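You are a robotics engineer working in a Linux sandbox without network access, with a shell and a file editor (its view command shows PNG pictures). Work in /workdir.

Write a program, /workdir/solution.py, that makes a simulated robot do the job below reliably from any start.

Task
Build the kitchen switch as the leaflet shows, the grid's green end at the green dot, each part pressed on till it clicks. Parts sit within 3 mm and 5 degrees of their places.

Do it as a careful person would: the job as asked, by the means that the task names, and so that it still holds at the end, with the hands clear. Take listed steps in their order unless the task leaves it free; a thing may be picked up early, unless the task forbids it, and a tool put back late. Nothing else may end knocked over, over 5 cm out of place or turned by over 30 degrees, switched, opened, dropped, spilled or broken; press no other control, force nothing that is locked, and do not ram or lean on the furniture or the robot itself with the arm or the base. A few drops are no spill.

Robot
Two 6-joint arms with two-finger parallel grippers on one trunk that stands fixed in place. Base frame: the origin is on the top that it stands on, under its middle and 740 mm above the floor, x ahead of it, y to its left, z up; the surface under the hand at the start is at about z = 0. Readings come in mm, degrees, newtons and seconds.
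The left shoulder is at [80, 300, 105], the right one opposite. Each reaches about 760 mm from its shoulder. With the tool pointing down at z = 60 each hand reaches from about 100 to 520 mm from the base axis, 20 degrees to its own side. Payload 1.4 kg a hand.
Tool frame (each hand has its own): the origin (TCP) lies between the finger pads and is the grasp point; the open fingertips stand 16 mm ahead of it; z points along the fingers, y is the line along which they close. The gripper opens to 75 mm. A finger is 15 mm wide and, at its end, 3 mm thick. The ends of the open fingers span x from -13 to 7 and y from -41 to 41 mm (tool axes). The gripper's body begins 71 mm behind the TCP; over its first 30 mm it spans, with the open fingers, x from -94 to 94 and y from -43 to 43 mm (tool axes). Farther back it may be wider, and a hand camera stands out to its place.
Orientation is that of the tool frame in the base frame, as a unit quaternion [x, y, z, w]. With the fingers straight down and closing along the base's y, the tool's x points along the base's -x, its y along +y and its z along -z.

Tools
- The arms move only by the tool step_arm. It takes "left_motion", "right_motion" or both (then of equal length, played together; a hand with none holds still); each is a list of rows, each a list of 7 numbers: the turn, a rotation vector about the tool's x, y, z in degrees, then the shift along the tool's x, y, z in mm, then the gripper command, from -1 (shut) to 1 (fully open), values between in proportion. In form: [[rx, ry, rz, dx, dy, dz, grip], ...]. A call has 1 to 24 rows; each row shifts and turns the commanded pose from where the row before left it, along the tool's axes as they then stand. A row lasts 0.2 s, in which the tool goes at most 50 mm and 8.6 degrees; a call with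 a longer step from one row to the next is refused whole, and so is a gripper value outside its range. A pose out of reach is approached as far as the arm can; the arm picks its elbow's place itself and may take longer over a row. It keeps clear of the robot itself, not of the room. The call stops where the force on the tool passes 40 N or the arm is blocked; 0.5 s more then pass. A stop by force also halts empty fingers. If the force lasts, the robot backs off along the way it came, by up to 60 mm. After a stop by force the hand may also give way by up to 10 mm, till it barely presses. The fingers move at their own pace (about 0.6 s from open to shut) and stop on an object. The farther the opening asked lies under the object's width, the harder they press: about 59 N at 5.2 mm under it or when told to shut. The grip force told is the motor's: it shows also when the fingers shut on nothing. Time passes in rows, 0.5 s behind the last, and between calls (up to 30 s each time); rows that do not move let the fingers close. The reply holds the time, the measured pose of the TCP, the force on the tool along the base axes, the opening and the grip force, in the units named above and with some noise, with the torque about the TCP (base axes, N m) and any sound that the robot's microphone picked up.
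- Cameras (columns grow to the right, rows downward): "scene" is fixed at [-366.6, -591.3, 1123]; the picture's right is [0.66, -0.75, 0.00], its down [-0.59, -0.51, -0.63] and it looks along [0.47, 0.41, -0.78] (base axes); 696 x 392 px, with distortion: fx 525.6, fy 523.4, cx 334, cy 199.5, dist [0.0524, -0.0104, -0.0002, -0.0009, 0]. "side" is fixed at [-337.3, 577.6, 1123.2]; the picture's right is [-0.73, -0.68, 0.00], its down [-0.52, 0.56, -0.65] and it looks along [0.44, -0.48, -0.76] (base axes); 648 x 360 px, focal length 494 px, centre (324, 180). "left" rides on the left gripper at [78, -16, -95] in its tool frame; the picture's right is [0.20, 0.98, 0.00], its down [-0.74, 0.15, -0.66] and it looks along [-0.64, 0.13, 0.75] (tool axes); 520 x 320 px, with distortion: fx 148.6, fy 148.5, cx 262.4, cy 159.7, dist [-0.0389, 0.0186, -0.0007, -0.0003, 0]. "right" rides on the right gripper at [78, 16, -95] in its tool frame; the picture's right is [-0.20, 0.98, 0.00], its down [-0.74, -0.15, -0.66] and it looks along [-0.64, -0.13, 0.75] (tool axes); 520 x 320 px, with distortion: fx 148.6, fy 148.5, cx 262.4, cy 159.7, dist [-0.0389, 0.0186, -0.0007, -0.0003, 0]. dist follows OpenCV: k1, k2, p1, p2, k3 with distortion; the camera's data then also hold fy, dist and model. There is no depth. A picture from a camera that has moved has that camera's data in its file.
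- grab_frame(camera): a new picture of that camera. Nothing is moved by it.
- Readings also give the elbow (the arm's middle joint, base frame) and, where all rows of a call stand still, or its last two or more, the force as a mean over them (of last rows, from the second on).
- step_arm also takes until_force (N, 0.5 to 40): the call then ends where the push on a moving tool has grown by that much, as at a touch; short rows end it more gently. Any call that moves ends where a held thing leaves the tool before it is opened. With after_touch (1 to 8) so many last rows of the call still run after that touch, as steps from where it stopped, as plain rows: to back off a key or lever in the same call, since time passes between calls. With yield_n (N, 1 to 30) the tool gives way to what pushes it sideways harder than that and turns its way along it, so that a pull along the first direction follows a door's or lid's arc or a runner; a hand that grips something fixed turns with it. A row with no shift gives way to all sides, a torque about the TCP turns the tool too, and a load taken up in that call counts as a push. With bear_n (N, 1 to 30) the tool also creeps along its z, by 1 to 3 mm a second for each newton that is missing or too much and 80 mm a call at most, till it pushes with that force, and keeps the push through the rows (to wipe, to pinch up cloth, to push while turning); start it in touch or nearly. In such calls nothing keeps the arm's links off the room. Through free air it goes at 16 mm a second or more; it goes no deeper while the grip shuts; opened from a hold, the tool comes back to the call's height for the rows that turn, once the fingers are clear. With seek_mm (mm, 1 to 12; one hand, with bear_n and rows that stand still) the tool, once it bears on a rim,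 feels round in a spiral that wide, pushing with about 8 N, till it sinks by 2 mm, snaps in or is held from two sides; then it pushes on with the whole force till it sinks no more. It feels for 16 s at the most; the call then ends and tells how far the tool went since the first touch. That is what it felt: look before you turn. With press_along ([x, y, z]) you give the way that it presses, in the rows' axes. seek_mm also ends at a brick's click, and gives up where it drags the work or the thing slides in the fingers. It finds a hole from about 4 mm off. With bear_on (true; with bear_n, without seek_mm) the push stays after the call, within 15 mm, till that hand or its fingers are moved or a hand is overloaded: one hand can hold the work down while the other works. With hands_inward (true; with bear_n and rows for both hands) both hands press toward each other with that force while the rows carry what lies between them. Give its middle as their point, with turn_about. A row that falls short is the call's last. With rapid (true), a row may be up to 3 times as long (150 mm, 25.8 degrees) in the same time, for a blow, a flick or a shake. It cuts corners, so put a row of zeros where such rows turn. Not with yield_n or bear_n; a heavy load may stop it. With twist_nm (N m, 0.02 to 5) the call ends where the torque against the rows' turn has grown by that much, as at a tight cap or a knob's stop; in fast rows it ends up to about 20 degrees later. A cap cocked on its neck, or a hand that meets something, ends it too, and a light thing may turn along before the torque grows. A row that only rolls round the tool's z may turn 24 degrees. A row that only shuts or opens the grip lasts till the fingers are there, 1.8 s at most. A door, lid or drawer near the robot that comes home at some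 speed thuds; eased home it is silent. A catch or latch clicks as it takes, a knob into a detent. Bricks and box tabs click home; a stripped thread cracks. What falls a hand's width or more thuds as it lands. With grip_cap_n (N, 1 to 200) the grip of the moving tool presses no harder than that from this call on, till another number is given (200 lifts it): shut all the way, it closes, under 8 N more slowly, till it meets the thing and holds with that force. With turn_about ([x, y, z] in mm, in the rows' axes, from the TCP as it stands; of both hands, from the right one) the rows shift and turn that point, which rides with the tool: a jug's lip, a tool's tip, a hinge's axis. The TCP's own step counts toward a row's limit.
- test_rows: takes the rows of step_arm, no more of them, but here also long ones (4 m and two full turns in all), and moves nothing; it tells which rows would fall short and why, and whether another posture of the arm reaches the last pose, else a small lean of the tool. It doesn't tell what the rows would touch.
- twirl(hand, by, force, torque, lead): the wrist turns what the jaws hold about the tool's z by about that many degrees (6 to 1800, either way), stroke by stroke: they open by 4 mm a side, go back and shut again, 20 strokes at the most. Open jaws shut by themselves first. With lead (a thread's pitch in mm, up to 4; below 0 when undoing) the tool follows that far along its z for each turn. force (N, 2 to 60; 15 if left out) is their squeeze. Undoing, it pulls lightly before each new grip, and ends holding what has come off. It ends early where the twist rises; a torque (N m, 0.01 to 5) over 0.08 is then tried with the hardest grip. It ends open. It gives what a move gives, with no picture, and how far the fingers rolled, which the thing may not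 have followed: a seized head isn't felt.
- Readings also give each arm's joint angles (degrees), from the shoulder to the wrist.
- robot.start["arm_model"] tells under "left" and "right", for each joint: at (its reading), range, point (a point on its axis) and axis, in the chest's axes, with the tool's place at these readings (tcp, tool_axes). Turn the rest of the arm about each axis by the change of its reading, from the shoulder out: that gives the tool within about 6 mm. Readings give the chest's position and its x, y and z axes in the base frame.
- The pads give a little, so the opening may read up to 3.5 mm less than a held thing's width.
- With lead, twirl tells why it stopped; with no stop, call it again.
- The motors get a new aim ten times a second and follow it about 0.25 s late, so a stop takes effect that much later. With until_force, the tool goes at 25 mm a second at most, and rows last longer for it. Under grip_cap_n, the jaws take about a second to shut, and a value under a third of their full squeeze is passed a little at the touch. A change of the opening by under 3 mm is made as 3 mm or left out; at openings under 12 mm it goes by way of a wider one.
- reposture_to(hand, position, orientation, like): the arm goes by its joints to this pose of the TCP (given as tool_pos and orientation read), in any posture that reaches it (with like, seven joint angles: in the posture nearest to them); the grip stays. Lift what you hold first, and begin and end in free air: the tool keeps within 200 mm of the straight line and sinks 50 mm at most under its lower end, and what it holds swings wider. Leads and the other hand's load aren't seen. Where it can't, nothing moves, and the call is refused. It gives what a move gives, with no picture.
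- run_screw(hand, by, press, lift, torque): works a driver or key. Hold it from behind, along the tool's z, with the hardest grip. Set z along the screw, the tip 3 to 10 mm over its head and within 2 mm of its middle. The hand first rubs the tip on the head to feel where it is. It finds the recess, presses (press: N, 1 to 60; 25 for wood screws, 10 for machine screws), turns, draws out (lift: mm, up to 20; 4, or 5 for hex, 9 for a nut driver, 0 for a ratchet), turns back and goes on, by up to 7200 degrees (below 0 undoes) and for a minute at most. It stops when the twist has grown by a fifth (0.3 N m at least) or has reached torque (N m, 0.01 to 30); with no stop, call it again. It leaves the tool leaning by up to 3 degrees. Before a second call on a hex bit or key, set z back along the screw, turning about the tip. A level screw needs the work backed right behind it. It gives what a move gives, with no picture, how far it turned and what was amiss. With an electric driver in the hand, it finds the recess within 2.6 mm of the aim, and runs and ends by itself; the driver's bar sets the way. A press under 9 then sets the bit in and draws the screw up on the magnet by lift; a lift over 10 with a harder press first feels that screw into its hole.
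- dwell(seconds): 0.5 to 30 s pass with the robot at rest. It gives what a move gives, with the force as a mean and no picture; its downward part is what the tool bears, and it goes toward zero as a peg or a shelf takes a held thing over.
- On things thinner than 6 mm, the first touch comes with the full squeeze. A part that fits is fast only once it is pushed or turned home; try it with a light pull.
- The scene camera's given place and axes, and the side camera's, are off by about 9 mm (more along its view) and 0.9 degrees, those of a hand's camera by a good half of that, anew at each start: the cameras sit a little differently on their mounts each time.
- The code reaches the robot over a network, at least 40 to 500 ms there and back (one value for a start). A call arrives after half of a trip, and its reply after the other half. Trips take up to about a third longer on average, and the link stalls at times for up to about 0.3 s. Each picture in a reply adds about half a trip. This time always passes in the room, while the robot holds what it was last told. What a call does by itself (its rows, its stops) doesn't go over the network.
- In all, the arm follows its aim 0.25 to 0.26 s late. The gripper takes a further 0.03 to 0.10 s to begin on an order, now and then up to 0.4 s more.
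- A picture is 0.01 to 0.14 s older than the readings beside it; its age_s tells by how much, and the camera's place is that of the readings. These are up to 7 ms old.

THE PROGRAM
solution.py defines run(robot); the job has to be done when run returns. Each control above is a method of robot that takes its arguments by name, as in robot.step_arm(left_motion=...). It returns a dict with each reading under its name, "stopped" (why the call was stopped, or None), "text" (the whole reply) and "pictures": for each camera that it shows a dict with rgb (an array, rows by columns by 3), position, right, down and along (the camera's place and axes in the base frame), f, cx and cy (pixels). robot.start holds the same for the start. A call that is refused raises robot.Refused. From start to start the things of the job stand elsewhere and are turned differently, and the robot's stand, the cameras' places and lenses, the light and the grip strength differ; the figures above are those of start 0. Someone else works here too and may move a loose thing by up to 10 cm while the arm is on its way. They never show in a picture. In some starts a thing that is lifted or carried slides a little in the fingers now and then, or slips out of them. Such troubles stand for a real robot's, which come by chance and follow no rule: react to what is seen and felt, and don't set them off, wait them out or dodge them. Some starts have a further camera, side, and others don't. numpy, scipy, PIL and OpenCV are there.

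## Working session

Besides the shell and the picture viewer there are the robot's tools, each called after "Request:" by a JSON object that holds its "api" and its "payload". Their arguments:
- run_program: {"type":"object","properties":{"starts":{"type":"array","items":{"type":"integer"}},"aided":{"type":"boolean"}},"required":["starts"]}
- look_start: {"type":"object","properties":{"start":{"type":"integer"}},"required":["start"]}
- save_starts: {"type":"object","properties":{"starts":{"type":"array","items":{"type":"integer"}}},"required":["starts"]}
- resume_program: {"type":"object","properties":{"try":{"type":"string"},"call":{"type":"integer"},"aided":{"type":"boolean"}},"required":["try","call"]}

Start 0 reads:
t: 0.0
left_tool_pos: [397.4, 293.1, 113.3]
left_orientation: [-0.003, 1.0, -0.007, -0.005]
left_force: [0.4, -0.4, 0.3]
left_wrist_torque: [-0.02, 0.0, 0.02]
left_opening: 75.1
left_finger_force: 0.1
left_joint angles: [0.6, 25.1, 0.0, 76.6, 78.9, 89.2, 1.1]
left_elbow: [192.1, 299.1, 344.1]
right_tool_pos: [398.2, -294.2, 122.0]
right_orientation: [0.0, 1.0, 0.008, -0.008]
right_force: [-0.7, 0.5, -0.1]
right_wrist_torque: [-0.01, -0.02, 0.0]
right_opening: 75.1
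right_finger_force: 0.2
right_joint angles: [0.5, 25.8, 0.0, 73.7, 81.4, 89.1, 0.5]
right_elbow: [195.1, -299.2, 342.9]
chest position: [-0.0, -0.0, 104.9]
chest axes: [[1.0, 0.0, 0.0], [0.0, 1.0, 0.0], [0.0, 0.0, 1.0]]
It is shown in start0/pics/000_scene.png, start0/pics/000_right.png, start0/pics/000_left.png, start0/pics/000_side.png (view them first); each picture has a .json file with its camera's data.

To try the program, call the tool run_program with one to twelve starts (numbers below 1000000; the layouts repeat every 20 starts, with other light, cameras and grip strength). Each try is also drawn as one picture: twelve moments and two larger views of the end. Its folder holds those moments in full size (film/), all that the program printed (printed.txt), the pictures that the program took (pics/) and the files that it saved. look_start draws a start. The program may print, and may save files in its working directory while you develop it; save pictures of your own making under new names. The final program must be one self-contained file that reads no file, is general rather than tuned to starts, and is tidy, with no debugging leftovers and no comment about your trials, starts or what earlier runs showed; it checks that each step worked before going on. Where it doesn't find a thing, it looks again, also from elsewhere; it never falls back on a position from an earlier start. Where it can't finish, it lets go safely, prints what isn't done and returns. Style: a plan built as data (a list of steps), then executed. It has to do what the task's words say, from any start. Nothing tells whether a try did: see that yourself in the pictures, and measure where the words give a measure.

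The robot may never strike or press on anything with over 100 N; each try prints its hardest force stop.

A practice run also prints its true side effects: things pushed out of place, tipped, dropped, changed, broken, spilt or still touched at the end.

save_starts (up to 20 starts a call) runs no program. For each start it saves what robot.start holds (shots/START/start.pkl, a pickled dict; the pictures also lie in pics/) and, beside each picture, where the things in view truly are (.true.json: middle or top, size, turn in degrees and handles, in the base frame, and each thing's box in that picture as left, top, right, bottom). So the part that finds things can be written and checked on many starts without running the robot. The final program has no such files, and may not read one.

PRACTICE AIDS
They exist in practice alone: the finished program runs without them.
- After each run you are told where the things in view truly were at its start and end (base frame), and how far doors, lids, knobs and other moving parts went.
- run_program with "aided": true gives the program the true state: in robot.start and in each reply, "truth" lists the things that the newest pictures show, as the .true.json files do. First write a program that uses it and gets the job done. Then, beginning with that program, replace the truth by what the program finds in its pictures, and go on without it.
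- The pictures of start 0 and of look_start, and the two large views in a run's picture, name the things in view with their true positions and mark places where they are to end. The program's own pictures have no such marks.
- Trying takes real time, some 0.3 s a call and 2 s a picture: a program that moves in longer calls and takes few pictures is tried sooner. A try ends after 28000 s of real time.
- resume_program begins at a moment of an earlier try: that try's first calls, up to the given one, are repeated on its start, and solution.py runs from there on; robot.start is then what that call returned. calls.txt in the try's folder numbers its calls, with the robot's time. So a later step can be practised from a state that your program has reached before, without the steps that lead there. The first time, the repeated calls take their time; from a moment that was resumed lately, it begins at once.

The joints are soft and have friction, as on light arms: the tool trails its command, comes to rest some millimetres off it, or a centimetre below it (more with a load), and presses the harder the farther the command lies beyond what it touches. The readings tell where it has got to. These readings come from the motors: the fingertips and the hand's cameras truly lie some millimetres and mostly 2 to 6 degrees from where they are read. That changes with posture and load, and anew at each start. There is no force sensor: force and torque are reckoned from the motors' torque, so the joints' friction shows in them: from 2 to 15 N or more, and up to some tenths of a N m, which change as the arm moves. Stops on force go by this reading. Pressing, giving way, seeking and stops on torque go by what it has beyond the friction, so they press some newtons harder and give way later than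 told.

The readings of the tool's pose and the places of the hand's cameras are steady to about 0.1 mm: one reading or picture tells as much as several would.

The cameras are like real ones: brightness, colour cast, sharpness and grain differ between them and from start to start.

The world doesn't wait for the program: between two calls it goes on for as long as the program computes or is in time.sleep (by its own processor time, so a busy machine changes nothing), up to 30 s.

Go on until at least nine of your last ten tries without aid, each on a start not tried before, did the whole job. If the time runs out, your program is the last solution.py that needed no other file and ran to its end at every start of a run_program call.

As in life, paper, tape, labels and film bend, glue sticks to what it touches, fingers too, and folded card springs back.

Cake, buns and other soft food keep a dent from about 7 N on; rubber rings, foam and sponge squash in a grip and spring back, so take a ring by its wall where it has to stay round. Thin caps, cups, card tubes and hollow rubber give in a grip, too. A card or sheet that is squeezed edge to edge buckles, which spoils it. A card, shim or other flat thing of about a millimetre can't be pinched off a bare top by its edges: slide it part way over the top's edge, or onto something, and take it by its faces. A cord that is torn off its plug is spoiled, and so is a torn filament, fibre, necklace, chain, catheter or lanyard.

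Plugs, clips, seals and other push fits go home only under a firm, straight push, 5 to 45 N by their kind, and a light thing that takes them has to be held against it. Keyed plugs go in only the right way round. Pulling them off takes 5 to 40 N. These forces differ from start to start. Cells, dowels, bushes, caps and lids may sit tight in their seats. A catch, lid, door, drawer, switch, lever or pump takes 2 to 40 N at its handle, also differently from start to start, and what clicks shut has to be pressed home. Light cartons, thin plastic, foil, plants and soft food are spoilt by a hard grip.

```bash
cd /workdir; ls -laR . | head -50; nproc; free -g; python3 -c "import cv2,scipy,numpy;print(cv2.__version__,scipy.__version__,numpy.__version__)"; for f in start0/pics/*.json; do echo $f; cat $f; echo; done
```

```text
.:
total 16
drwxr-xr-x  4 agent agent 4096 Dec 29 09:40 .
drwxr-xr-x 22 root  root  4096 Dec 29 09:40 ..
drwxr-xr-x  2 agent agent 4096 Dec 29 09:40 pics
drwxr-xr-x  3 agent agent 4096 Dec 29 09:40 start0

./pics:
total 8
drwxr-xr-x 2 agent agent 4096 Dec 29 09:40 .
drwxr-xr-x 4 agent agent 4096 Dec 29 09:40 ..

./start0:
total 12
drwxr-xr-x 3 agent agent 4096 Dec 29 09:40 .
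drwxr-xr-x 4 agent agent 4096 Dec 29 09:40 ..
drwxr-xr-x 2 agent agent 4096 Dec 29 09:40 pics

./start0/pics:
total 1288
drwxr-xr-x 2 agent agent   4096 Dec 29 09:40 .
drwxr-xr-x 3 agent agent   4096 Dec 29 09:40 ..
-rw-r--r-- 1 agent agent    275 Jan  1  1970 000_left.json
-rw-r--r-- 1 agent agent 232160 Jan  1  1970 000_left.png
-rw-r--r-- 1 agent agent    276 Jan  1  1970 000_right.json
-rw-r--r-- 1 agent agent 247160 Jan  1  1970 000_right.png
-rw-r--r-- 1 agent agent    278 Jan  1  1970 000_scene.json
-rw-r--r-- 1 agent agent 429333 Jan  1  1970 000_scene.png
-rw-r--r-- 1 agent agent    197 Jan  1  1970 000_side.json
-rw-r--r-- 1 agent agent 376853 Jan  1  1970 000_side.png
2
               total        used        free      shared  buff/cache   available
Mem:               3           0           3           0           0           3
Swap:              0           0           0
4.12.0 1.16.1 2.3.5
start0/pics/000_left.json
{"position": [319.7, 279.2, 208.3], "right": [-0.2105, 0.9775, -0.0101], "down": [0.7435, 0.1668, 0.6476], "along": [0.6348, 0.1287, -0.762], "f": 148.6, "cx": 262.4, "cy": 159.7, "fy": 148.5, "dist": [-0.0389, 0.0186, -0.0007, -0.0003, 0], "model": "radial", "age_s": 0.118}
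start0/pics/000_right.json
{"position": [322.1, -280.3, 218.0], "right": [0.2033, 0.979, 0.0134], "down": [0.7479, -0.1641, 0.6432], "along": [0.6319, -0.1207, -0.7655], "f": 148.6, "cx": 262.4, "cy": 159.7, "fy": 148.5, "dist": [-0.0389, 0.0186, -0.0007, -0.0003, 0], "model": "radial", "age_s": 0.111}
start0/pics/000_scene.json
{"position": [-366.6, -591.3, 1123.0], "right": [0.6562, -0.7546, 0.0], "down": [-0.5869, -0.5103, -0.6286], "along": [0.4743, 0.4125, -0.7777], "f": 525.6, "cx": 334.0, "cy": 199.5, "fy": 523.4, "dist": [0.0524, -0.0104, -0.0002, -0.0009, 0], "model": "radial", "age_s": 0.101}
start0/pics/000_side.json
{"position": [-337.3, 577.6, 1123.2], "right": [-0.7325, -0.6808, 0.0], "down": [-0.5181, 0.5574, -0.6487], "along": [0.4417, -0.4752, -0.761], "f": 494.5, "cx": 324.0, "cy": 180.0, "age_s": 0.099}
```

View /workdir/start0/pics/000_scene.png

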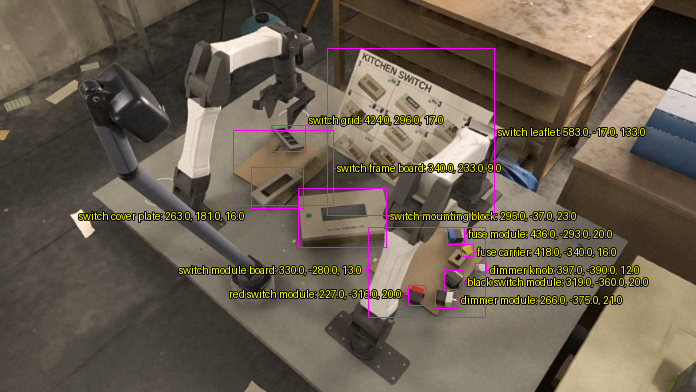

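View /workdir/start0/pics/000_right.png

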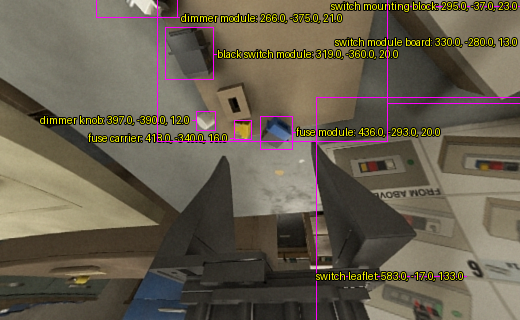

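View /workdir/start0/pics/000_left.png

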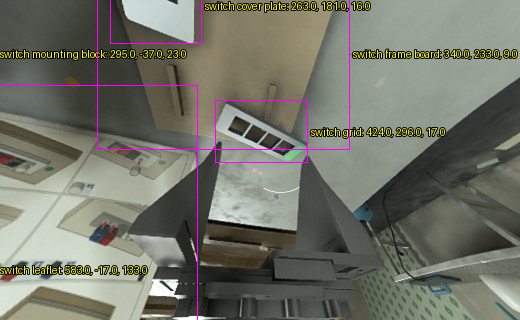

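View /workdir/start0/pics/000_side.png

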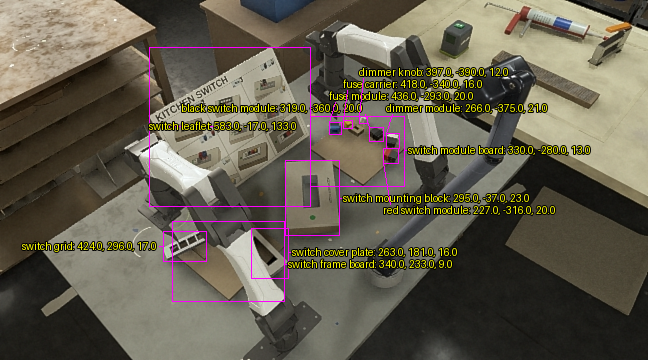

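Request:
{"api": "save_starts", "payload": {"starts": [0,1,2,3,4,5,6,7,8,9,10,11,12,13,14,15,16,17,18,19]}}

```text
shots/0: start.pkl, pics/000_scene.true.json, pics/000_right.true.json, pics/000_left.true.json, pics/000_side.true.json
shots/1: start.pkl, pics/000_scene.true.json, pics/000_right.true.json, pics/000_left.true.json, pics/000_side.true.json
shots/2: start.pkl, pics/000_scene.true.json, pics/000_right.true.json, pics/000_left.true.json, pics/000_side.true.json
shots/3: start.pkl, pics/000_scene.true.json, pics/000_right.true.json, pics/000_left.true.json, pics/000_side.true.json
shots/4: start.pkl, pics/000_scene.true.json, pics/000_right.true.json, pics/000_left.true.json, pics/000_side.true.json
shots/5: start.pkl, pics/000_scene.true.json, pics/000_right.true.json, pics/000_left.true.json, pics/000_side.true.json
shots/6: start.pkl, pics/000_scene.true.json, pics/000_right.true.json, pics/000_left.true.json, pics/000_side.true.json
shots/7: start.pkl, pics/000_scene.true.json, pics/000_right.true.json, pics/000_left.true.json, pics/000_side.true.json
shots/8: start.pkl, pics/000_scene.true.json, pics/000_right.true.json, pics/000_left.true.json, pics/000_side.true.json
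shots/9: start.pkl, pics/000_scene.true.json, pics/000_right.true.json, pics/000_left.true.json, pics/000_side.true.json
shots/10: start.pkl, pics/000_scene.true.json, pics/000_right.true.json, pics/000_left.true.json, pics/000_side.true.json
shots/11: start.pkl, pics/000_scene.true.json, pics/000_right.true.json, pics/000_left.true.json, pics/000_side.true.json
shots/12: start.pkl, pics/000_scene.true.json, pics/000_right.true.json, pics/000_left.true.json, pics/000_side.true.json
shots/13: start.pkl, pics/000_scene.true.json, pics/000_right.true.json, pics/000_left.true.json, pics/000_side.true.json
shots/14: start.pkl, pics/000_scene.true.json, pics/000_right.true.json, pics/000_left.true.json, pics/000_side.true.json
shots/15: start.pkl, pics/000_scene.true.json, pics/000_right.true.json, pics/000_left.true.json, pics/000_side.true.json
shots/16: start.pkl, pics/000_scene.true.json, pics/000_right.true.json, pics/000_left.true.json, pics/000_side.true.json
shots/17: start.pkl, pics/000_scene.true.json, pics/000_right.true.json, pics/000_left.true.json, pics/000_side.true.json
shots/18: start.pkl, pics/000_scene.true.json, pics/000_right.true.json, pics/000_left.true.json, pics/000_side.true.json
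shots/19: start.pkl, pics/000_scene.true.json, pics/000_right.true.json, pics/000_left.true.json, pics/000_side.true.json
```

```bash
cd /workdir; ls shots/0 shots/0/pics shots/1/pics; cat shots/0/pics/000_scene.true.json; echo; python3 -c "
import pickle
d=pickle.load(open('shots/0/start.pkl','rb'))
for k,v in d.items():
    if k=='pictures':
        for c,p in v.items(): print(c,{a:(b.shape if a=='rgb' else b) for a,b in p.items()})
    else: print(k,repr(v))
"
```

```text
shots/0:
pics
start.pkl

shots/0/pics:
000_left.json
000_left.png
000_left.true.json
000_right.json
000_right.png
000_right.true.json
000_scene.json
000_scene.png
000_scene.true.json
000_side.json
000_side.png
000_side.true.json

shots/1/pics:
000_left.json
000_left.png
000_left.true.json
000_right.json
000_right.png
000_right.true.json
000_scene.json
000_scene.png
000_scene.true.json
000_side.json
000_side.png
000_side.true.json
{"time_s": 0.0, "things": [{"name": "switch mounting block", "centre": [295.0, -37.0, 23.0], "size": [230.0, 140.0, 45.0], "yaw": -43.0, "tilt": 0, "foot_top_z": [0.0, 45.0], "box": [298, 188, 386, 247]}, {"name": "switch grid", "centre": [424.0, 296.0, 17.0], "size": [127.0, 48.0, 13.0], "yaw": -108.0, "tilt": 15, "foot_top_z": [0.0, 33.0], "box": [271, 125, 305, 151]}, {"name": "dimmer module", "centre": [266.0, -375.0, 21.0], "size": [23.0, 38.0, 48.0], "yaw": 112.0, "tilt": 87, "foot_top_z": [8.0, 34.0], "box": [435, 289, 457, 308]}, {"name": "black switch module", "centre": [319.0, -360.0, 20.0], "size": [23.0, 38.0, 40.0], "yaw": -7.0, "tilt": 87, "foot_top_z": [8.0, 33.0], "box": [444, 270, 463, 291]}, {"name": "red switch module", "centre": [227.0, -316.0, 20.0], "size": [23.0, 38.0, 40.0], "yaw": -164.0, "tilt": 86, "foot_top_z": [7.0, 33.0], "box": [408, 285, 425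, 305]}, {"name": "fuse module", "centre": [436.0, -293.0, 20.0], "size": [23.0, 38.0, 37.0], "yaw": -44.0, "tilt": 87, "foot_top_z": [8.0, 33.0], "box": [447, 227, 464, 244]}, {"name": "switch cover plate", "centre": [263.0, 181.0, 16.0], "size": [146.0, 58.0, 14.0], "yaw": -4.0, "tilt": 0, "foot_top_z": [9.0, 23.0], "box": [251, 167, 303, 208]}, {"name": "fuse carrier", "centre": [418.0, -340.0, 16.0], "size": [15.0, 24.0, 23.0], "yaw": -111.0, "tilt": 77, "foot_top_z": [6.0, 26.0], "box": [461, 244, 473, 256]}, {"name": "dimmer knob", "centre": [397.0, -390.0, 12.0], "size": [21.0, 21.0, 16.0], "yaw": -150.0, "tilt": 32, "foot_top_z": [-2.0, 27.0], "box": [475, 263, 486, 273]}, {"name": "switch module board", "centre": [330.0, -280.0, 13.0], "size": [200.0, 220.0, 25.0], "yaw": -90.0, "tilt": 0, "foot_top_z": [0.0, 25.0], "box": [368, 227, 485, 317]}, {"name": "switch frame board", "centre": [340.0, 233.0, 9.0], "size": [200.0, 220.0, 17.0], "yaw": -87.0, "tilt": 0, "foot_top_z": [0.0, 17.0], "box": [233, 130, 333, 205]}, {"name": "switch leaflet", "centre": [583.0, -17.0, 133.0], "size": [420.0, 193.0, 265.0], "yaw": -91.0, "tilt": 0, "foot_top_z": [0.0, 265.0], "box": [327, 48, 494, 215]}]}
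stopped None
text 't: 0.0\nleft_tool_pos: [397.4, 293.1, 113.3]\nleft_orientation: [-0.003, 1.0, -0.007, -0.005]\nleft_force: [0.4, -0.4, 0.3]\nleft_wrist_torque: [-0.02, 0.0, 0.02]\nleft_opening: 75.1\nleft_finger_force: 0.1\nleft_joint angles: [0.6, 25.1, 0.0, 76.6, 78.9, 89.2, 1.1]\nleft_elbow: [192.1, 299.1, 344.1]\nright_tool_pos: [398.2, -294.2, 122.0]\nright_orientation: [0.0, 1.0, 0.008, -0.008]\nright_force: [-0.7, 0.5, -0.1]\nright_wrist_torque: [-0.01, -0.02, 0.0]\nright_opening: 75.1\nright_finger_force: 0.2\nright_joint angles: [0.5, 25.8, 0.0, 73.7, 81.4, 89.1, 0.5]\nright_elbow: [195.1, -299.2, 342.9]\nchest position: [-0.0, -0.0, 104.9]\nchest axes: [[1.0, 0.0, 0.0], [0.0, 1.0, 0.0], [0.0, 0.0, 1.0]]'
t 0.0
left_tool_pos [397.4, 293.1, 113.3]
left_orientation [-0.003, 1.0, -0.007, -0.005]
left_force [0.4, -0.4, 0.3]
left_wrist_torque [-0.02, 0.0, 0.02]
left_opening 75.1
left_finger_force 0.1
left_joint angles [0.6, 25.1, 0.0, 76.6, 78.9, 89.2, 1.1]
left_elbow [192.1, 299.1, 344.1]
right_tool_pos [398.2, -294.2, 122.0]
right_orientation [0.0, 1.0, 0.008, -0.008]
right_force [-0.7, 0.5, -0.1]
right_wrist_torque [-0.01, -0.02, 0.0]
right_opening 75.1
right_finger_force 0.2
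right_joint angles [0.5, 25.8, 0.0, 73.7, 81.4, 89.1, 0.5]
right_elbow [195.1, -299.2, 342.9]
chest position [-0.0, -0.0, 104.9]
chest axes [[1.0, 0.0, 0.0], [0.0, 1.0, 0.0], [0.0, 0.0, 1.0]]
scene {'position': array([-366.6, -591.3, 1123. ]), 'right': array([ 0.6562, -0.7546,  0.    ]), 'down': array([-0.5869, -0.5103, -0.6286]), 'along': array([ 0.4743,  0.4125, -0.7777]), 'f': 525.6, 'cx': 334.0, 'cy': 199.5, 'fy': 523.4, 'dist': array([ 0.0524, -0.0104, -0.0002, -0.0009,  0.    ]), 'model': 'radial', 'age_s': 0.101, 'rgb': (392, 696, 3)}
right {'position': array([ 322.1, -280.3,  218. ]), 'right': array([0.2033, 0.979 , 0.0134]), 'down': array([ 0.7479, -0.1641,  0.6432]), 'along': array([ 0.6319, -0.1207, -0.7655]), 'f': 148.6, 'cx': 262.4, 'cy': 159.7, 'fy': 148.5, 'dist': array([-0.0389,  0.0186, -0.0007, -0.0003,  0.    ]), 'model': 'radial', 'age_s': 0.111, 'rgb': (320, 520, 3)}
left {'position': array([319.7, 279.2, 208.3]), 'right': array([-0.2105,  0.9775, -0.0101]), 'down': array([0.7435, 0.1668, 0.6476]), 'along': array([ 0.6348,  0.1287, -0.762 ]), 'f': 148.6, 'cx': 262.4, 'cy': 159.7, 'fy': 148.5, 'dist': array([-0.0389,  0.0186, -0.0007, -0.0003,  0.    ]), 'model': 'radial', 'age_s': 0.118, 'rgb': (320, 520, 3)}
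side {'position': array([-337.3,  577.6, 1123.2]), 'right': array([-0.7325, -0.6808,  0.    ]), 'down': array([-0.5181,  0.5574, -0.6487]), 'along': array([ 0.4417, -0.4752, -0.761 ]), 'f': 494.5, 'cx': 324.0, 'cy': 180.0, 'age_s': 0.099, 'rgb': (360, 648, 3)}
arm_model {'left': {'at': [0.63, 25.09, 0.0, 76.63, 78.9, 89.2, 1.07], 'range': [[-148.0, 173.0], [-88.0, 118.0], [0.0, 0.0], [2.0, 175.0], [-88.0, 88.0], [2.0, 178.0], [-118.0, 118.0]], 'point': [[60.0, 300.0, -40.9], [80.0, 299.8, 0.0], [80.0, 299.8, 0.0], [191.9, 298.5, 239.1], [444.0, 295.8, 248.1], [482.7, 295.4, 173.7], [442.8, 295.3, 138.8]], 'axis': [[0.0, 0.0, -1.0], [0.011, 0.9999, 0.0], [0.0, 0.0, 0.0], [0.011, 0.9999, 0.0], [0.011, 0.9999, 0.0], [0.9999, -0.011, -0.0108], [0.011, 0.0139, 0.9998]], 'slides': [False, False, False, False, False, False, False], 'tcp': [397.4, 293.1, 8.3], 'tool_axes': [[-0.9999, -0.0076, 0.0111], [-0.0078, 0.9999, -0.0138], [-0.011, -0.0139, -0.9998]]}, 'right': {'at': [0.5, 25.77, 0.0, 73.74, 81.41, 89.12, 0.49], 'range': [[-148.0, 173.0], [-88.0, 118.0], [0.0, 0.0], [2.0, 175.0], [-88.0, 88.0], [2.0, 178.0], [-118.0, 118.0]], 'point': [[60.0, -300.0, -40.9], [80.0, -299.8, 0.0], [80.0, -299.8, 0.0], [194.8, -298.8, 237.8], [446.3, -296.6, 256.5], [484.6, -296.3, 181.9], [444.5, -296.1, 147.2]], 'axis': [[0.0, 0.0, 1.0], [-0.0086, 1.0, 0.0], [0.0, 0.0, 0.0], [-0.0086, 1.0, 0.0], [-0.0086, 1.0, 0.0], [-0.9998, -0.0086, 0.016], [-0.0161, 0.0153, -0.9998]], 'slides': [False, False, False, False, False, False, False], 'tcp': [398.4, -294.1, 17.0], 'tool_axes': [[-0.9999, -0.0001, 0.0161], [0.0002, 0.9999, 0.0153], [-0.0161, 0.0153, -0.9998]]}}
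```

```bash
cd /workdir; cat > /tmp/tab.py <<'E'
import json,glob
for s in range(20):
    t=json.load(open(f'shots/{s}/pics/000_scene.true.json'))
    print('--',s)
    for th in t['things']:
        print('  %-24s'%th['name'],th['centre'],th['size'],th['yaw'],th['tilt'],th['foot_top_z'], {k:v for k,v in th.items() if k not in('name','centre','size','yaw','tilt','foot_top_z','box')} or '')
E
python3 /tmp/tab.py
python3 -c "
import cv2,numpy as np
ims=[cv2.imread(f'shots/{s}/pics/000_scene.png') for s in range(20)]
print([i.shape for i in ims])
"
```

```text
-- 0
  switch mounting block    [295.0, -37.0, 23.0] [230.0, 140.0, 45.0] -43.0 0 [0.0, 45.0] 
  switch grid              [424.0, 296.0, 17.0] [127.0, 48.0, 13.0] -108.0 15 [0.0, 33.0] 
  dimmer module            [266.0, -375.0, 21.0] [23.0, 38.0, 48.0] 112.0 87 [8.0, 34.0] 
  black switch module      [319.0, -360.0, 20.0] [23.0, 38.0, 40.0] -7.0 87 [8.0, 33.0] 
  red switch module        [227.0, -316.0, 20.0] [23.0, 38.0, 40.0] -164.0 86 [7.0, 33.0] 
  fuse module              [436.0, -293.0, 20.0] [23.0, 38.0, 37.0] -44.0 87 [8.0, 33.0] 
  switch cover plate       [263.0, 181.0, 16.0] [146.0, 58.0, 14.0] -4.0 0 [9.0, 23.0] 
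  fuse carrier             [418.0, -340.0, 16.0] [15.0, 24.0, 23.0] -111.0 77 [6.0, 26.0] 
  dimmer knob              [397.0, -390.0, 12.0] [21.0, 21.0, 16.0] -150.0 32 [-2.0, 27.0] 
  switch module board      [330.0, -280.0, 13.0] [200.0, 220.0, 25.0] -90.0 0 [0.0, 25.0] 
  switch frame board       [340.0, 233.0, 9.0] [200.0, 220.0, 17.0] -87.0 0 [0.0, 17.0] 
  switch leaflet           [583.0, -17.0, 133.0] [420.0, 193.0, 265.0] -91.0 0 [0.0, 265.0] 
-- 1
  switch mounting block    [244.0, -83.0, 23.0] [230.0, 140.0, 45.0] 154.0 0 [0.0, 45.0] 
  switch grid              [388.0, 257.0, 16.0] [127.0, 48.0, 13.0] 71.0 0 [9.0, 22.0] 
  dimmer module            [227.0, -416.0, 21.0] [23.0, 38.0, 48.0] -19.0 87 [8.0, 34.0] 
  black switch module      [433.0, -424.0, 20.0] [23.0, 38.0, 40.0] -98.0 87 [8.0, 33.0] 
  red switch module        [425.0, -290.0, 20.0] [23.0, 38.0, 40.0] 41.0 87 [8.0, 33.0] 
  fuse module              [327.0, -432.0, 20.0] [23.0, 38.0, 37.0] -123.0 87 [8.0, 33.0] 
  switch cover plate       [221.0, 241.0, 16.0] [146.0, 58.0, 14.0] 44.0 0 [9.0, 23.0] 
  fuse carrier             [276.0, -352.0, 16.0] [15.0, 24.0, 23.0] 166.0 77 [6.0, 26.0] 
  dimmer knob              [222.0, -314.0, 17.0] [21.0, 21.0, 16.0] 29.0 0 [9.0, 25.0] 
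  switch module board      [331.0, -337.0, 13.0] [200.0, 220.0, 25.0] -90.0 0 [0.0, 25.0] 
  switch frame board       [292.0, 212.0, 9.0] [200.0, 220.0, 17.0] -84.0 0 [0.0, 17.0] 
  switch leaflet           [561.0, 8.0, 133.0] [420.0, 193.0, 265.0] -88.0 0 [0.0, 265.0] 
-- 2
  switch mounting block    [346.0, 111.0, 23.0] [230.0, 140.0, 45.0] -9.0 0 [0.0, 45.0] 
  switch grid              [418.0, 374.0, 17.0] [127.0, 48.0, 13.0] -92.0 6 [7.0, 26.0] 
  dimmer module            [264.0, -121.0, 21.0] [23.0, 38.0, 48.0] 62.0 87 [8.0, 34.0] 
  black switch module      [235.0, -271.0, 20.0] [23.0, 38.0, 40.0] 15.0 87 [8.0, 33.0] 
  red switch module        [405.0, -124.0, 20.0] [23.0, 38.0, 40.0] -98.0 87 [8.0, 33.0] 
  fuse module              [426.0, -209.0, 20.0] [23.0, 38.0, 37.0] 163.0 87 [8.0, 33.0] 
  switch cover plate       [248.0, 391.0, 16.0] [146.0, 58.0, 14.0] 141.0 0 [9.0, 23.0] 
  fuse carrier             [376.0, -278.0, 16.0] [15.0, 24.0, 23.0] 87.0 88 [9.0, 24.0] 
  dimmer knob              [279.0, -235.0, 17.0] [21.0, 21.0, 16.0] 158.0 0 [9.0, 25.0] 
  switch frame board       [331.0, 344.0, 9.0] [200.0, 220.0, 17.0] -77.0 0 [0.0, 17.0] 
  switch module board      [333.0, -192.0, 13.0] [200.0, 220.0, 25.0] -94.0 0 [0.0, 25.0] 
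  switch leaflet           [594.0, 55.0, 133.0] [420.0, 193.0, 265.0] -91.0 0 [0.0, 265.0] 
-- 3
  switch mounting block    [244.0, 11.0, 23.0] [230.0, 140.0, 45.0] 180.0 0 [0.0, 45.0] 
  switch grid              [343.0, 311.0, 18.0] [127.0, 48.0, 13.0] -73.0 3 [9.0, 28.0] 
  dimmer module            [378.0, -324.0, 21.0] [23.0, 38.0, 48.0] 11.0 87 [8.0, 34.0] 
  black switch module      [289.0, -254.0, 20.0] [23.0, 38.0, 40.0] 172.0 87 [8.0, 33.0] 
  red switch module        [254.0, -197.0, 20.0] [23.0, 38.0, 40.0] -69.0 87 [8.0, 33.0] 
  fuse module              [317.0, -321.0, 20.0] [23.0, 38.0, 37.0] -18.0 87 [8.0, 33.0] 
  switch cover plate       [191.0, 242.0, 16.0] [146.0, 58.0, 14.0] 54.0 0 [9.0, 23.0] 
  fuse carrier             [280.0, -158.0, 16.0] [15.0, 24.0, 23.0] -86.0 77 [6.0, 26.0] 
  dimmer knob              [226.0, -142.0, 17.0] [21.0, 21.0, 16.0] -17.0 0 [9.0, 25.0] 
  switch frame board       [292.0, 269.0, 9.0] [200.0, 220.0, 17.0] -94.0 0 [0.0, 17.0] 
  switch module board      [288.0, -237.0, 13.0] [200.0, 220.0, 25.0] -87.0 0 [0.0, 25.0] 
  switch leaflet           [548.0, 11.0, 133.0] [420.0, 193.0, 265.0] -92.0 0 [0.0, 265.0] 
-- 4
  switch mounting block    [230.0, 36.0, 23.0] [230.0, 140.0, 45.0] 5.0 0 [0.0, 45.0] 
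  switch grid              [394.0, 260.0, 14.0] [127.0, 48.0, 13.0] -96.0 8 [-1.0, 29.0] 
  dimmer module            [236.0, -208.0, 21.0] [23.0, 38.0, 48.0] 144.0 87 [8.0, 34.0] 
  black switch module      [425.0, -105.0, 20.0] [23.0, 38.0, 40.0] 150.0 87 [8.0, 33.0] 
  red switch module        [373.0, -278.0, 17.0] [23.0, 38.0, 40.0] -78.0 99 [-2.0, 36.0] 
  fuse module              [263.0, -112.0, 20.0] [23.0, 38.0, 37.0] 0.0 87 [8.0, 33.0] 
  switch cover plate       [270.0, 403.0, 16.0] [146.0, 58.0, 14.0] 121.0 0 [9.0, 23.0] 
  fuse carrier             [393.0, -165.0, 16.0] [15.0, 24.0, 23.0] 77.0 77 [6.0, 26.0] 
  dimmer knob              [439.0, -204.0, 17.0] [21.0, 21.0, 16.0] 83.0 0 [9.0, 25.0] 
  switch frame board       [340.0, 356.0, 9.0] [200.0, 220.0, 17.0] -88.0 0 [0.0, 17.0] 
  switch module board      [335.0, -168.0, 13.0] [200.0, 220.0, 25.0] -86.0 0 [0.0, 25.0] 
  switch leaflet           [586.0, 52.0, 133.0] [420.0, 193.0, 265.0] -93.0 0 [0.0, 265.0] 
-- 5
  switch mounting block    [252.0, 80.0, 23.0] [230.0, 140.0, 45.0] -166.0 0 [0.0, 45.0] 
  switch grid              [374.0, 393.0, 16.0] [127.0, 48.0, 13.0] -131.0 0 [9.0, 22.0] 
  dimmer module            [338.0, -160.0, 21.0] [23.0, 38.0, 48.0] -104.0 87 [8.0, 34.0] 
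  black switch module      [428.0, -278.0, 20.0] [23.0, 38.0, 40.0] 0.0 87 [7.0, 34.0] 
  red switch module        [309.0, -91.0, 20.0] [23.0, 38.0, 40.0] -157.0 87 [8.0, 33.0] 
  fuse module              [274.0, -294.0, 16.0] [23.0, 38.0, 37.0] -90.0 69 [-3.0, 35.0] 
  switch cover plate       [225.0, 313.0, 16.0] [146.0, 58.0, 14.0] -132.0 0 [9.0, 23.0] 
  fuse carrier             [369.0, -197.0, 16.0] [15.0, 24.0, 23.0] 61.0 77 [6.0, 26.0] 
  dimmer knob              [436.0, -119.0, 17.0] [21.0, 21.0, 16.0] -139.0 0 [9.0, 25.0] 
  switch frame board       [318.0, 371.0, 9.0] [200.0, 220.0, 17.0] -77.0 0 [0.0, 17.0] 
  switch module board      [330.0, -180.0, 13.0] [200.0, 220.0, 25.0] -90.0 0 [0.0, 25.0] 
  switch leaflet           [601.0, -10.0, 133.0] [420.0, 193.0, 265.0] -91.0 0 [0.0, 265.0] 
-- 6
  switch mounting block    [249.0, -115.0, 23.0] [230.0, 140.0, 45.0] -30.0 0 [0.0, 45.0] 
  switch grid              [364.0, 132.0, 19.0] [127.0, 48.0, 13.0] -94.0 0 [12.0, 25.0] 
  dimmer module            [341.0, -484.0, 19.0] [23.0, 38.0, 48.0] -104.0 63 [-3.0, 41.0] 
  black switch module      [299.0, -399.0, 20.0] [23.0, 38.0, 40.0] 134.0 87 [8.0, 33.0] 
  red switch module        [373.0, -295.0, 20.0] [23.0, 38.0, 40.0] 110.0 87 [8.0, 33.0] 
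  fuse module              [412.0, -486.0, 17.0] [23.0, 38.0, 37.0] -78.0 65 [-3.0, 37.0] 
  switch cover plate       [279.0, 222.0, 16.0] [146.0, 58.0, 14.0] 92.0 0 [9.0, 23.0] 
  fuse carrier             [420.0, -405.0, 16.0] [15.0, 24.0, 23.0] 101.0 77 [6.0, 26.0] 
  dimmer knob              [225.0, -257.0, 10.0] [21.0, 21.0, 16.0] -178.0 86 [-4.0, 24.0] 
  switch module board      [319.0, -377.0, 13.0] [200.0, 220.0, 25.0] -89.0 0 [0.0, 25.0] 
  switch leaflet           [583.0, -222.0, 133.0] [420.0, 193.0, 265.0] -93.0 0 [0.0, 265.0] 
  switch frame board       [314.0, 135.0, 9.0] [200.0, 220.0, 17.0] -94.0 0 [0.0, 17.0] 
-- 7
  switch mounting block    [248.0, -32.0, 23.0] [230.0, 140.0, 45.0] -45.0 0 [0.0, 45.0] 
  switch grid              [384.0, 277.0, 18.0] [127.0, 48.0, 13.0] -131.0 3 [8.0, 28.0] 
  dimmer module            [420.0, -318.0, 21.0] [23.0, 38.0, 48.0] -110.0 87 [8.0, 34.0] 
  black switch module      [279.0, -238.0, 20.0] [23.0, 38.0, 40.0] -161.0 87 [8.0, 33.0] 
  red switch module        [347.0, -390.0, 17.0] [23.0, 38.0, 40.0] -81.0 88 [-1.0, 36.0] 
  fuse module              [337.0, -233.0, 20.0] [23.0, 38.0, 37.0] 28.0 87 [8.0, 33.0] 
  switch cover plate       [235.0, 304.0, 16.0] [146.0, 58.0, 14.0] 122.0 0 [9.0, 23.0] 
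  fuse carrier             [394.0, -239.0, 16.0] [15.0, 24.0, 23.0] 48.0 77 [6.0, 26.0] 
  dimmer knob              [444.0, -171.0, 12.0] [21.0, 21.0, 16.0] -106.0 36 [-2.0, 27.0] 
  switch module board      [330.0, -280.0, 13.0] [200.0, 220.0, 25.0] -90.0 0 [0.0, 25.0] 
  switch frame board       [333.0, 242.0, 9.0] [200.0, 220.0, 17.0] -103.0 0 [0.0, 17.0] 
  switch leaflet           [591.0, -80.0, 133.0] [420.0, 193.0, 265.0] -90.0 0 [0.0, 265.0] 
-- 8
  switch mounting block    [299.0, -16.0, 23.0] [230.0, 140.0, 45.0] 171.0 0 [0.0, 45.0] 
  switch grid              [430.0, 181.0, 16.0] [127.0, 48.0, 13.0] 100.0 0 [9.0, 22.0] 
  dimmer module            [339.0, -276.0, 21.0] [23.0, 38.0, 48.0] 117.0 87 [8.0, 34.0] 
  black switch module      [271.0, -269.0, 20.0] [23.0, 38.0, 40.0] 106.0 87 [8.0, 33.0] 
  red switch module        [397.0, -245.0, 20.0] [23.0, 38.0, 40.0] -172.0 87 [8.0, 33.0] 
  fuse module              [429.0, -305.0, 20.0] [23.0, 38.0, 37.0] 98.0 87 [8.0, 33.0] 
  switch cover plate       [258.0, 230.0, 16.0] [146.0, 58.0, 14.0] -41.0 0 [9.0, 23.0] 
  fuse carrier             [335.0, -384.0, 11.0] [15.0, 24.0, 23.0] -109.0 71 [-4.0, 27.0] 
  dimmer knob              [222.0, -247.0, 17.0] [21.0, 21.0, 16.0] -112.0 0 [9.0, 25.0] 
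  switch module board      [329.0, -273.0, 13.0] [200.0, 220.0, 25.0] -94.0 0 [0.0, 25.0] 
  switch frame board       [330.0, 226.0, 9.0] [200.0, 220.0, 17.0] -97.0 0 [0.0, 17.0] 
  switch leaflet           [598.0, -40.0, 133.0] [420.0, 193.0, 265.0] -88.0 0 [0.0, 265.0] 
-- 9
  switch mounting block    [236.0, -79.0, 23.0] [230.0, 140.0, 45.0] -38.0 0 [0.0, 45.0] 
  switch grid              [432.0, 200.0, 16.0] [127.0, 48.0, 13.0] 81.0 0 [9.0, 22.0] 
  dimmer module            [248.0, -423.0, 21.0] [23.0, 38.0, 48.0] 24.0 87 [8.0, 34.0] 
  black switch module      [310.0, -430.0, 20.0] [23.0, 38.0, 40.0] -142.0 87 [8.0, 33.0] 
  red switch module        [331.0, -330.0, 20.0] [23.0, 38.0, 40.0] -167.0 87 [8.0, 33.0] 
  fuse module              [437.0, -265.0, 20.0] [23.0, 38.0, 37.0] 14.0 87 [8.0, 33.0] 
  switch cover plate       [227.0, 213.0, 16.0] [146.0, 58.0, 14.0] 135.0 0 [9.0, 23.0] 
  fuse carrier             [385.0, -424.0, 16.0] [15.0, 24.0, 23.0] 13.0 77 [6.0, 26.0] 
  dimmer knob              [296.0, -273.0, 17.0] [21.0, 21.0, 16.0] -68.0 0 [9.0, 25.0] 
  switch module board      [346.0, -337.0, 13.0] [200.0, 220.0, 25.0] -83.0 0 [0.0, 25.0] 
  switch frame board       [330.0, 170.0, 9.0] [200.0, 220.0, 17.0] -90.0 0 [0.0, 17.0] 
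  switch leaflet           [603.0, -53.0, 133.0] [420.0, 193.0, 265.0] -89.0 0 [0.0, 265.0] 
-- 10
  switch mounting block    [346.0, -74.0, 23.0] [230.0, 140.0, 45.0] 38.0 0 [0.0, 45.0] 
  switch grid              [387.0, 172.0, 17.0] [127.0, 48.0, 13.0] -79.0 6 [8.0, 27.0] 
  dimmer module            [384.0, -428.0, 18.0] [23.0, 38.0, 48.0] -88.0 82 [-4.0, 40.0] 
  black switch module      [327.0, -313.0, 20.0] [23.0, 38.0, 40.0] 118.0 87 [8.0, 33.0] 
  red switch module        [278.0, -239.0, 20.0] [23.0, 38.0, 40.0] 131.0 87 [8.0, 33.0] 
  fuse module              [251.0, -411.0, 20.0] [23.0, 38.0, 37.0] -127.0 87 [8.0, 33.0] 
  switch cover plate       [252.0, 264.0, 16.0] [146.0, 58.0, 14.0] -39.0 0 [9.0, 23.0] 
  fuse carrier             [401.0, -302.0, 16.0] [15.0, 24.0, 23.0] 177.0 77 [6.0, 26.0] 
  dimmer knob              [336.0, -231.0, 17.0] [21.0, 21.0, 16.0] -54.0 0 [9.0, 25.0] 
  switch module board      [346.0, -324.0, 13.0] [200.0, 220.0, 25.0] -82.0 0 [0.0, 25.0] 
  switch frame board       [318.0, 207.0, 9.0] [200.0, 220.0, 17.0] -96.0 0 [0.0, 17.0] 
  switch leaflet           [590.0, -80.0, 133.0] [420.0, 193.0, 265.0] -90.0 0 [0.0, 265.0] 
-- 11
  switch mounting block    [251.0, -36.0, 23.0] [230.0, 140.0, 45.0] -13.0 0 [0.0, 45.0] 
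  switch grid              [402.0, 144.0, 18.0] [127.0, 48.0, 13.0] 77.0 14 [4.0, 32.0] 
  dimmer module            [304.0, -220.0, 21.0] [23.0, 38.0, 48.0] -163.0 87 [8.0, 34.0] 
  black switch module      [309.0, -388.0, 20.0] [23.0, 38.0, 40.0] 125.0 87 [8.0, 33.0] 
  red switch module        [227.0, -322.0, 20.0] [23.0, 38.0, 40.0] 179.0 90 [8.0, 31.0] 
  fuse module              [391.0, -305.0, 20.0] [23.0, 38.0, 37.0] -44.0 87 [8.0, 33.0] 
  switch cover plate       [261.0, 239.0, 16.0] [146.0, 58.0, 14.0] -32.0 0 [9.0, 23.0] 
  fuse carrier             [438.0, -249.0, 16.0] [15.0, 24.0, 23.0] -87.0 77 [6.0, 26.0] 
  dimmer knob              [327.0, -288.0, 17.0] [21.0, 21.0, 16.0] -134.0 0 [9.0, 25.0] 
  switch module board      [336.0, -303.0, 13.0] [200.0, 220.0, 25.0] -94.0 0 [0.0, 25.0] 
  switch frame board       [339.0, 220.0, 9.0] [200.0, 220.0, 17.0] -107.0 0 [0.0, 17.0] 
  switch leaflet           [594.0, -29.0, 133.0] [420.0, 193.0, 265.0] -91.0 0 [0.0, 265.0] 
-- 12
  switch mounting block    [258.0, 59.0, 23.0] [230.0, 140.0, 45.0] -79.0 0 [0.0, 45.0] 
  switch grid              [381.0, 284.0, 18.0] [127.0, 48.0, 13.0] 79.0 3 [9.0, 28.0] 
  dimmer module            [334.0, -195.0, 21.0] [23.0, 38.0, 48.0] -156.0 87 [8.0, 34.0] 
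  black switch module      [425.0, -175.0, 20.0] [23.0, 38.0, 40.0] -88.0 87 [8.0, 33.0] 
  red switch module        [308.0, -124.0, 20.0] [23.0, 38.0, 40.0] 169.0 87 [8.0, 33.0] 
  fuse module              [249.0, -175.0, 20.0] [23.0, 38.0, 37.0] 43.0 87 [8.0, 33.0] 
  switch cover plate       [237.0, 378.0, 16.0] [146.0, 58.0, 14.0] 84.0 0 [9.0, 23.0] 
  fuse carrier             [379.0, -111.0, 16.0] [15.0, 24.0, 23.0] 170.0 77 [6.0, 26.0] 
  dimmer knob              [320.0, -298.0, 10.0] [21.0, 21.0, 16.0] 45.0 90 [-2.0, 22.0] 
  switch frame board       [320.0, 331.0, 9.0] [200.0, 220.0, 17.0] -92.0 0 [0.0, 17.0] 
  switch module board      [330.0, -180.0, 13.0] [200.0, 220.0, 25.0] -90.0 0 [0.0, 25.0] 
  switch leaflet           [600.0, 99.0, 133.0] [420.0, 193.0, 265.0] -88.0 0 [0.0, 265.0] 
-- 13
  switch mounting block    [258.0, 47.0, 23.0] [230.0, 140.0, 45.0] -164.0 0 [0.0, 45.0] 
  switch grid              [396.0, 324.0, 19.0] [127.0, 48.0, 13.0] -96.0 0 [12.0, 25.0] 
  dimmer module            [313.0, -242.0, 21.0] [23.0, 38.0, 48.0] 28.0 87 [8.0, 34.0] 
  black switch module      [237.0, -107.0, 20.0] [23.0, 38.0, 40.0] -92.0 87 [8.0, 33.0] 
  red switch module        [315.0, -181.0, 20.0] [23.0, 38.0, 40.0] -66.0 87 [8.0, 33.0] 
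  fuse module              [416.0, -294.0, 16.0] [23.0, 38.0, 37.0] -87.0 82 [-3.0, 36.0] 
  switch cover plate       [265.0, 348.0, 16.0] [146.0, 58.0, 14.0] -13.0 0 [9.0, 23.0] 
  fuse carrier             [240.0, -153.0, 16.0] [15.0, 24.0, 23.0] 7.0 77 [6.0, 26.0] 
  dimmer knob              [368.0, -68.0, 10.0] [21.0, 21.0, 16.0] -171.0 90 [-2.0, 22.0] 
  switch frame board       [346.0, 330.0, 9.0] [200.0, 220.0, 17.0] -96.0 0 [0.0, 17.0] 
  switch module board      [320.0, -185.0, 13.0] [200.0, 220.0, 25.0] -87.0 0 [0.0, 25.0] 
  switch leaflet           [603.0, 123.0, 133.0] [420.0, 193.0, 265.0] -91.0 0 [0.0, 265.0] 
-- 14
  switch mounting block    [258.0, -55.0, 23.0] [230.0, 140.0, 45.0] -6.0 0 [0.0, 45.0] 
  switch grid              [346.0, 244.0, 18.0] [127.0, 48.0, 13.0] -119.0 17 [2.0, 34.0] 
  dimmer module            [253.0, -326.0, 21.0] [23.0, 38.0, 48.0] -115.0 87 [8.0, 34.0] 
  black switch module      [354.0, -344.0, 20.0] [23.0, 38.0, 40.0] -92.0 87 [8.0, 33.0] 
  red switch module        [276.0, -430.0, 20.0] [23.0, 38.0, 40.0] 36.0 87 [8.0, 33.0] 
  fuse module              [266.0, -231.0, 18.0] [23.0, 38.0, 37.0] 103.0 66 [-4.0, 39.0] 
  switch cover plate       [185.0, 181.0, 16.0] [146.0, 58.0, 14.0] 179.0 0 [9.0, 23.0] 
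  fuse carrier             [201.0, -362.0, 16.0] [15.0, 24.0, 23.0] -171.0 77 [6.0, 26.0] 
  dimmer knob              [358.0, -426.0, 17.0] [21.0, 21.0, 16.0] -119.0 0 [9.0, 25.0] 
  switch frame board       [268.0, 179.0, 9.0] [200.0, 220.0, 17.0] -86.0 0 [0.0, 17.0] 
  switch module board      [273.0, -339.0, 13.0] [200.0, 220.0, 25.0] -85.0 0 [0.0, 25.0] 
  switch leaflet           [530.0, -121.0, 133.0] [420.0, 193.0, 265.0] -91.0 0 [0.0, 265.0] 
-- 15
  switch mounting block    [298.0, 59.0, 23.0] [230.0, 140.0, 45.0] -89.0 0 [0.0, 45.0] 
  switch grid              [374.0, 264.0, 18.0] [127.0, 48.0, 13.0] 28.0 18 [4.0, 32.0] 
  dimmer module            [292.0, -223.0, 21.0] [23.0, 38.0, 48.0] 130.0 87 [8.0, 34.0] 
  black switch module      [333.0, -293.0, 17.0] [23.0, 38.0, 40.0] -92.0 105 [-1.0, 34.0] 
  red switch module        [206.0, -154.0, 18.0] [23.0, 38.0, 40.0] 178.0 114 [-1.0, 37.0] 
  fuse module              [349.0, -106.0, 20.0] [23.0, 38.0, 37.0] -70.0 87 [8.0, 33.0] 
  switch cover plate       [251.0, 405.0, 16.0] [146.0, 58.0, 14.0] 110.0 0 [9.0, 23.0] 
  fuse carrier             [225.0, -106.0, 16.0] [15.0, 24.0, 23.0] -16.0 77 [6.0, 26.0] 
  dimmer knob              [331.0, -159.0, 17.0] [21.0, 21.0, 16.0] -15.0 0 [9.0, 25.0] 
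  switch frame board       [305.0, 340.0, 9.0] [200.0, 220.0, 17.0] -99.0 0 [0.0, 17.0] 
  switch module board      [322.0, -181.0, 13.0] [200.0, 220.0, 25.0] -92.0 0 [0.0, 25.0] 
  switch leaflet           [593.0, 74.0, 133.0] [420.0, 193.0, 265.0] -90.0 0 [0.0, 265.0] 
-- 16
  switch mounting block    [346.0, -5.0, 23.0] [230.0, 140.0, 45.0] 172.0 0 [0.0, 45.0] 
  switch grid              [413.0, 183.0, 18.0] [127.0, 48.0, 13.0] 138.0 17 [3.0, 34.0] 
  dimmer module            [226.0, -364.0, 21.0] [23.0, 38.0, 48.0] -24.0 87 [8.0, 34.0] 
  black switch module      [333.0, -290.0, 20.0] [23.0, 38.0, 40.0] -18.0 87 [8.0, 33.0] 
  red switch module        [322.0, -208.0, 20.0] [23.0, 38.0, 40.0] 126.0 87 [8.0, 33.0] 
  fuse module              [281.0, -280.0, 20.0] [23.0, 38.0, 37.0] -172.0 87 [8.0, 33.0] 
  switch cover plate       [235.0, 221.0, 16.0] [146.0, 58.0, 14.0] 37.0 0 [9.0, 23.0] 
  fuse carrier             [416.0, -207.0, 16.0] [15.0, 24.0, 23.0] 60.0 77 [6.0, 26.0] 
  dimmer knob              [262.0, -212.0, 17.0] [21.0, 21.0, 16.0] -142.0 0 [9.0, 25.0] 
  switch frame board       [339.0, 240.0, 9.0] [200.0, 220.0, 17.0] -94.0 0 [0.0, 17.0] 
  switch module board      [328.0, -269.0, 13.0] [200.0, 220.0, 25.0] -91.0 0 [0.0, 25.0] 
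  switch leaflet           [590.0, -30.0, 133.0] [420.0, 193.0, 265.0] -90.0 0 [0.0, 265.0] 
-- 17
  switch mounting block    [246.0, -31.0, 23.0] [230.0, 140.0, 45.0] 164.0 0 [0.0, 45.0] 
  switch grid              [387.0, 178.0, 17.0] [127.0, 48.0, 13.0] -48.0 8 [6.0, 28.0] 
  dimmer module            [316.0, -301.0, 21.0] [23.0, 38.0, 48.0] 16.0 87 [8.0, 34.0] 
  black switch module      [255.0, -334.0, 29.0] [23.0, 38.0, 40.0] -88.0 0 [9.0, 49.0] 
  red switch module        [316.0, -240.0, 20.0] [23.0, 38.0, 40.0] -48.0 87 [8.0, 33.0] 
  fuse module              [417.0, -236.0, 20.0] [23.0, 38.0, 37.0] -91.0 87 [8.0, 33.0] 
  switch cover plate       [221.0, 216.0, 16.0] [146.0, 58.0, 14.0] 123.0 0 [9.0, 23.0] 
  fuse carrier             [339.0, -365.0, 16.0] [15.0, 24.0, 23.0] -135.0 77 [6.0, 26.0] 
  dimmer knob              [242.0, -272.0, 17.0] [21.0, 21.0, 16.0] -140.0 0 [9.0, 25.0] 
  switch module board      [313.0, -272.0, 13.0] [200.0, 220.0, 25.0] -88.0 0 [0.0, 25.0] 
  switch frame board       [311.0, 223.0, 9.0] [200.0, 220.0, 17.0] -89.0 0 [0.0, 17.0] 
  switch leaflet           [581.0, -57.0, 133.0] [420.0, 193.0, 265.0] -86.0 0 [0.0, 265.0] 
-- 18
  switch mounting block    [236.0, 19.0, 23.0] [230.0, 140.0, 45.0] 144.0 0 [0.0, 45.0] 
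  switch grid              [388.0, 218.0, 19.0] [127.0, 48.0, 13.0] 157.0 0 [12.0, 25.0] 
  dimmer module            [415.0, -337.0, 19.0] [23.0, 38.0, 48.0] -76.0 65 [-3.0, 42.0] 
  black switch module      [434.0, -262.0, 20.0] [23.0, 38.0, 40.0] 46.0 87 [8.0, 33.0] 
  red switch module        [319.0, -147.0, 20.0] [23.0, 38.0, 40.0] -164.0 87 [8.0, 33.0] 
  fuse module              [327.0, -287.0, 20.0] [23.0, 38.0, 37.0] 112.0 87 [8.0, 33.0] 
  switch cover plate       [243.0, 266.0, 16.0] [146.0, 58.0, 14.0] -89.0 0 [9.0, 23.0] 
  fuse carrier             [259.0, -181.0, 16.0] [15.0, 24.0, 23.0] -26.0 77 [6.0, 26.0] 
  dimmer knob              [439.0, -172.0, 17.0] [21.0, 21.0, 16.0] 171.0 0 [9.0, 25.0] 
  switch frame board       [336.0, 288.0, 9.0] [200.0, 220.0, 17.0] -98.0 0 [0.0, 17.0] 
  switch module board      [330.0, -230.0, 13.0] [200.0, 220.0, 25.0] -90.0 0 [0.0, 25.0] 
  switch leaflet           [576.0, 38.0, 133.0] [420.0, 193.0, 265.0] -90.0 0 [0.0, 265.0] 
-- 19
  switch mounting block    [310.0, 70.0, 23.0] [230.0, 140.0, 45.0] -90.0 0 [0.0, 45.0] 
  switch grid              [417.0, 365.0, 12.0] [127.0, 48.0, 13.0] -157.0 5 [0.0, 24.0] 
  dimmer module            [274.0, -99.0, 21.0] [23.0, 38.0, 48.0] -108.0 87 [8.0, 34.0] 
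  black switch module      [229.0, -214.0, 20.0] [23.0, 38.0, 40.0] 73.0 87 [8.0, 33.0] 
  red switch module        [434.0, -142.0, 20.0] [23.0, 38.0, 40.0] 42.0 87 [8.0, 33.0] 
  fuse module              [230.0, -291.0, 17.0] [23.0, 38.0, 37.0] -79.0 76 [-4.0, 38.0] 
  switch cover plate       [320.0, 247.0, 16.0] [146.0, 58.0, 14.0] 2.0 0 [9.0, 23.0] 
  fuse carrier             [358.0, -202.0, 16.0] [15.0, 24.0, 23.0] -147.0 77 [6.0, 26.0] 
  dimmer knob              [319.0, -244.0, 17.0] [21.0, 21.0, 16.0] 134.0 0 [9.0, 25.0] 
  switch frame board       [324.0, 340.0, 9.0] [200.0, 220.0, 17.0] -89.0 0 [0.0, 17.0] 
  switch module board      [330.0, -180.0, 13.0] [200.0, 220.0, 25.0] -90.0 0 [0.0, 25.0] 
  switch leaflet           [584.0, 19.0, 133.0] [420.0, 193.0, 265.0] -93.0 0 [0.0, 265.0] 
[(392, 696, 3), (392, 696, 3), (392, 696, 3), (392, 696, 3), (392, 696, 3), (392, 696, 3), (392, 696, 3), (392, 696, 3), (392, 696, 3), (392, 696, 3), (392, 696, 3), (392, 696, 3), (392, 696, 3), (392, 696, 3), (392, 696, 3), (392, 696, 3), (392, 696, 3), (392, 696, 3), (392, 696, 3), (392, 696, 3)]
```

```bash
cd /workdir; mkdir -p v; python3 -c "
import cv2,numpy as np
im=cv2.imread('shots/0/pics/000_scene.png')
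cv2.imwrite('v/a.png',cv2.resize(im[30:330,210:520],None,fx=4,fy=4,interpolation=cv2.INTER_CUBIC))
im=cv2.imread('shots/0/pics/000_side.png')
cv2.imwrite('v/b.png',cv2.resize(im[30:310,130:430],None,fx=4,fy=4,interpolation=cv2.INTER_CUBIC))
a=cv2.imread('shots/0/pics/000_left.png');b=cv2.imread('shots/0/pics/000_right.png')
cv2.imwrite('v/c.png',cv2.resize(np.vstack([a,b]),None,fx=2.5,fy=2.5,interpolation=cv2.INTER_CUBIC))
"
```

```text
(no output)
```

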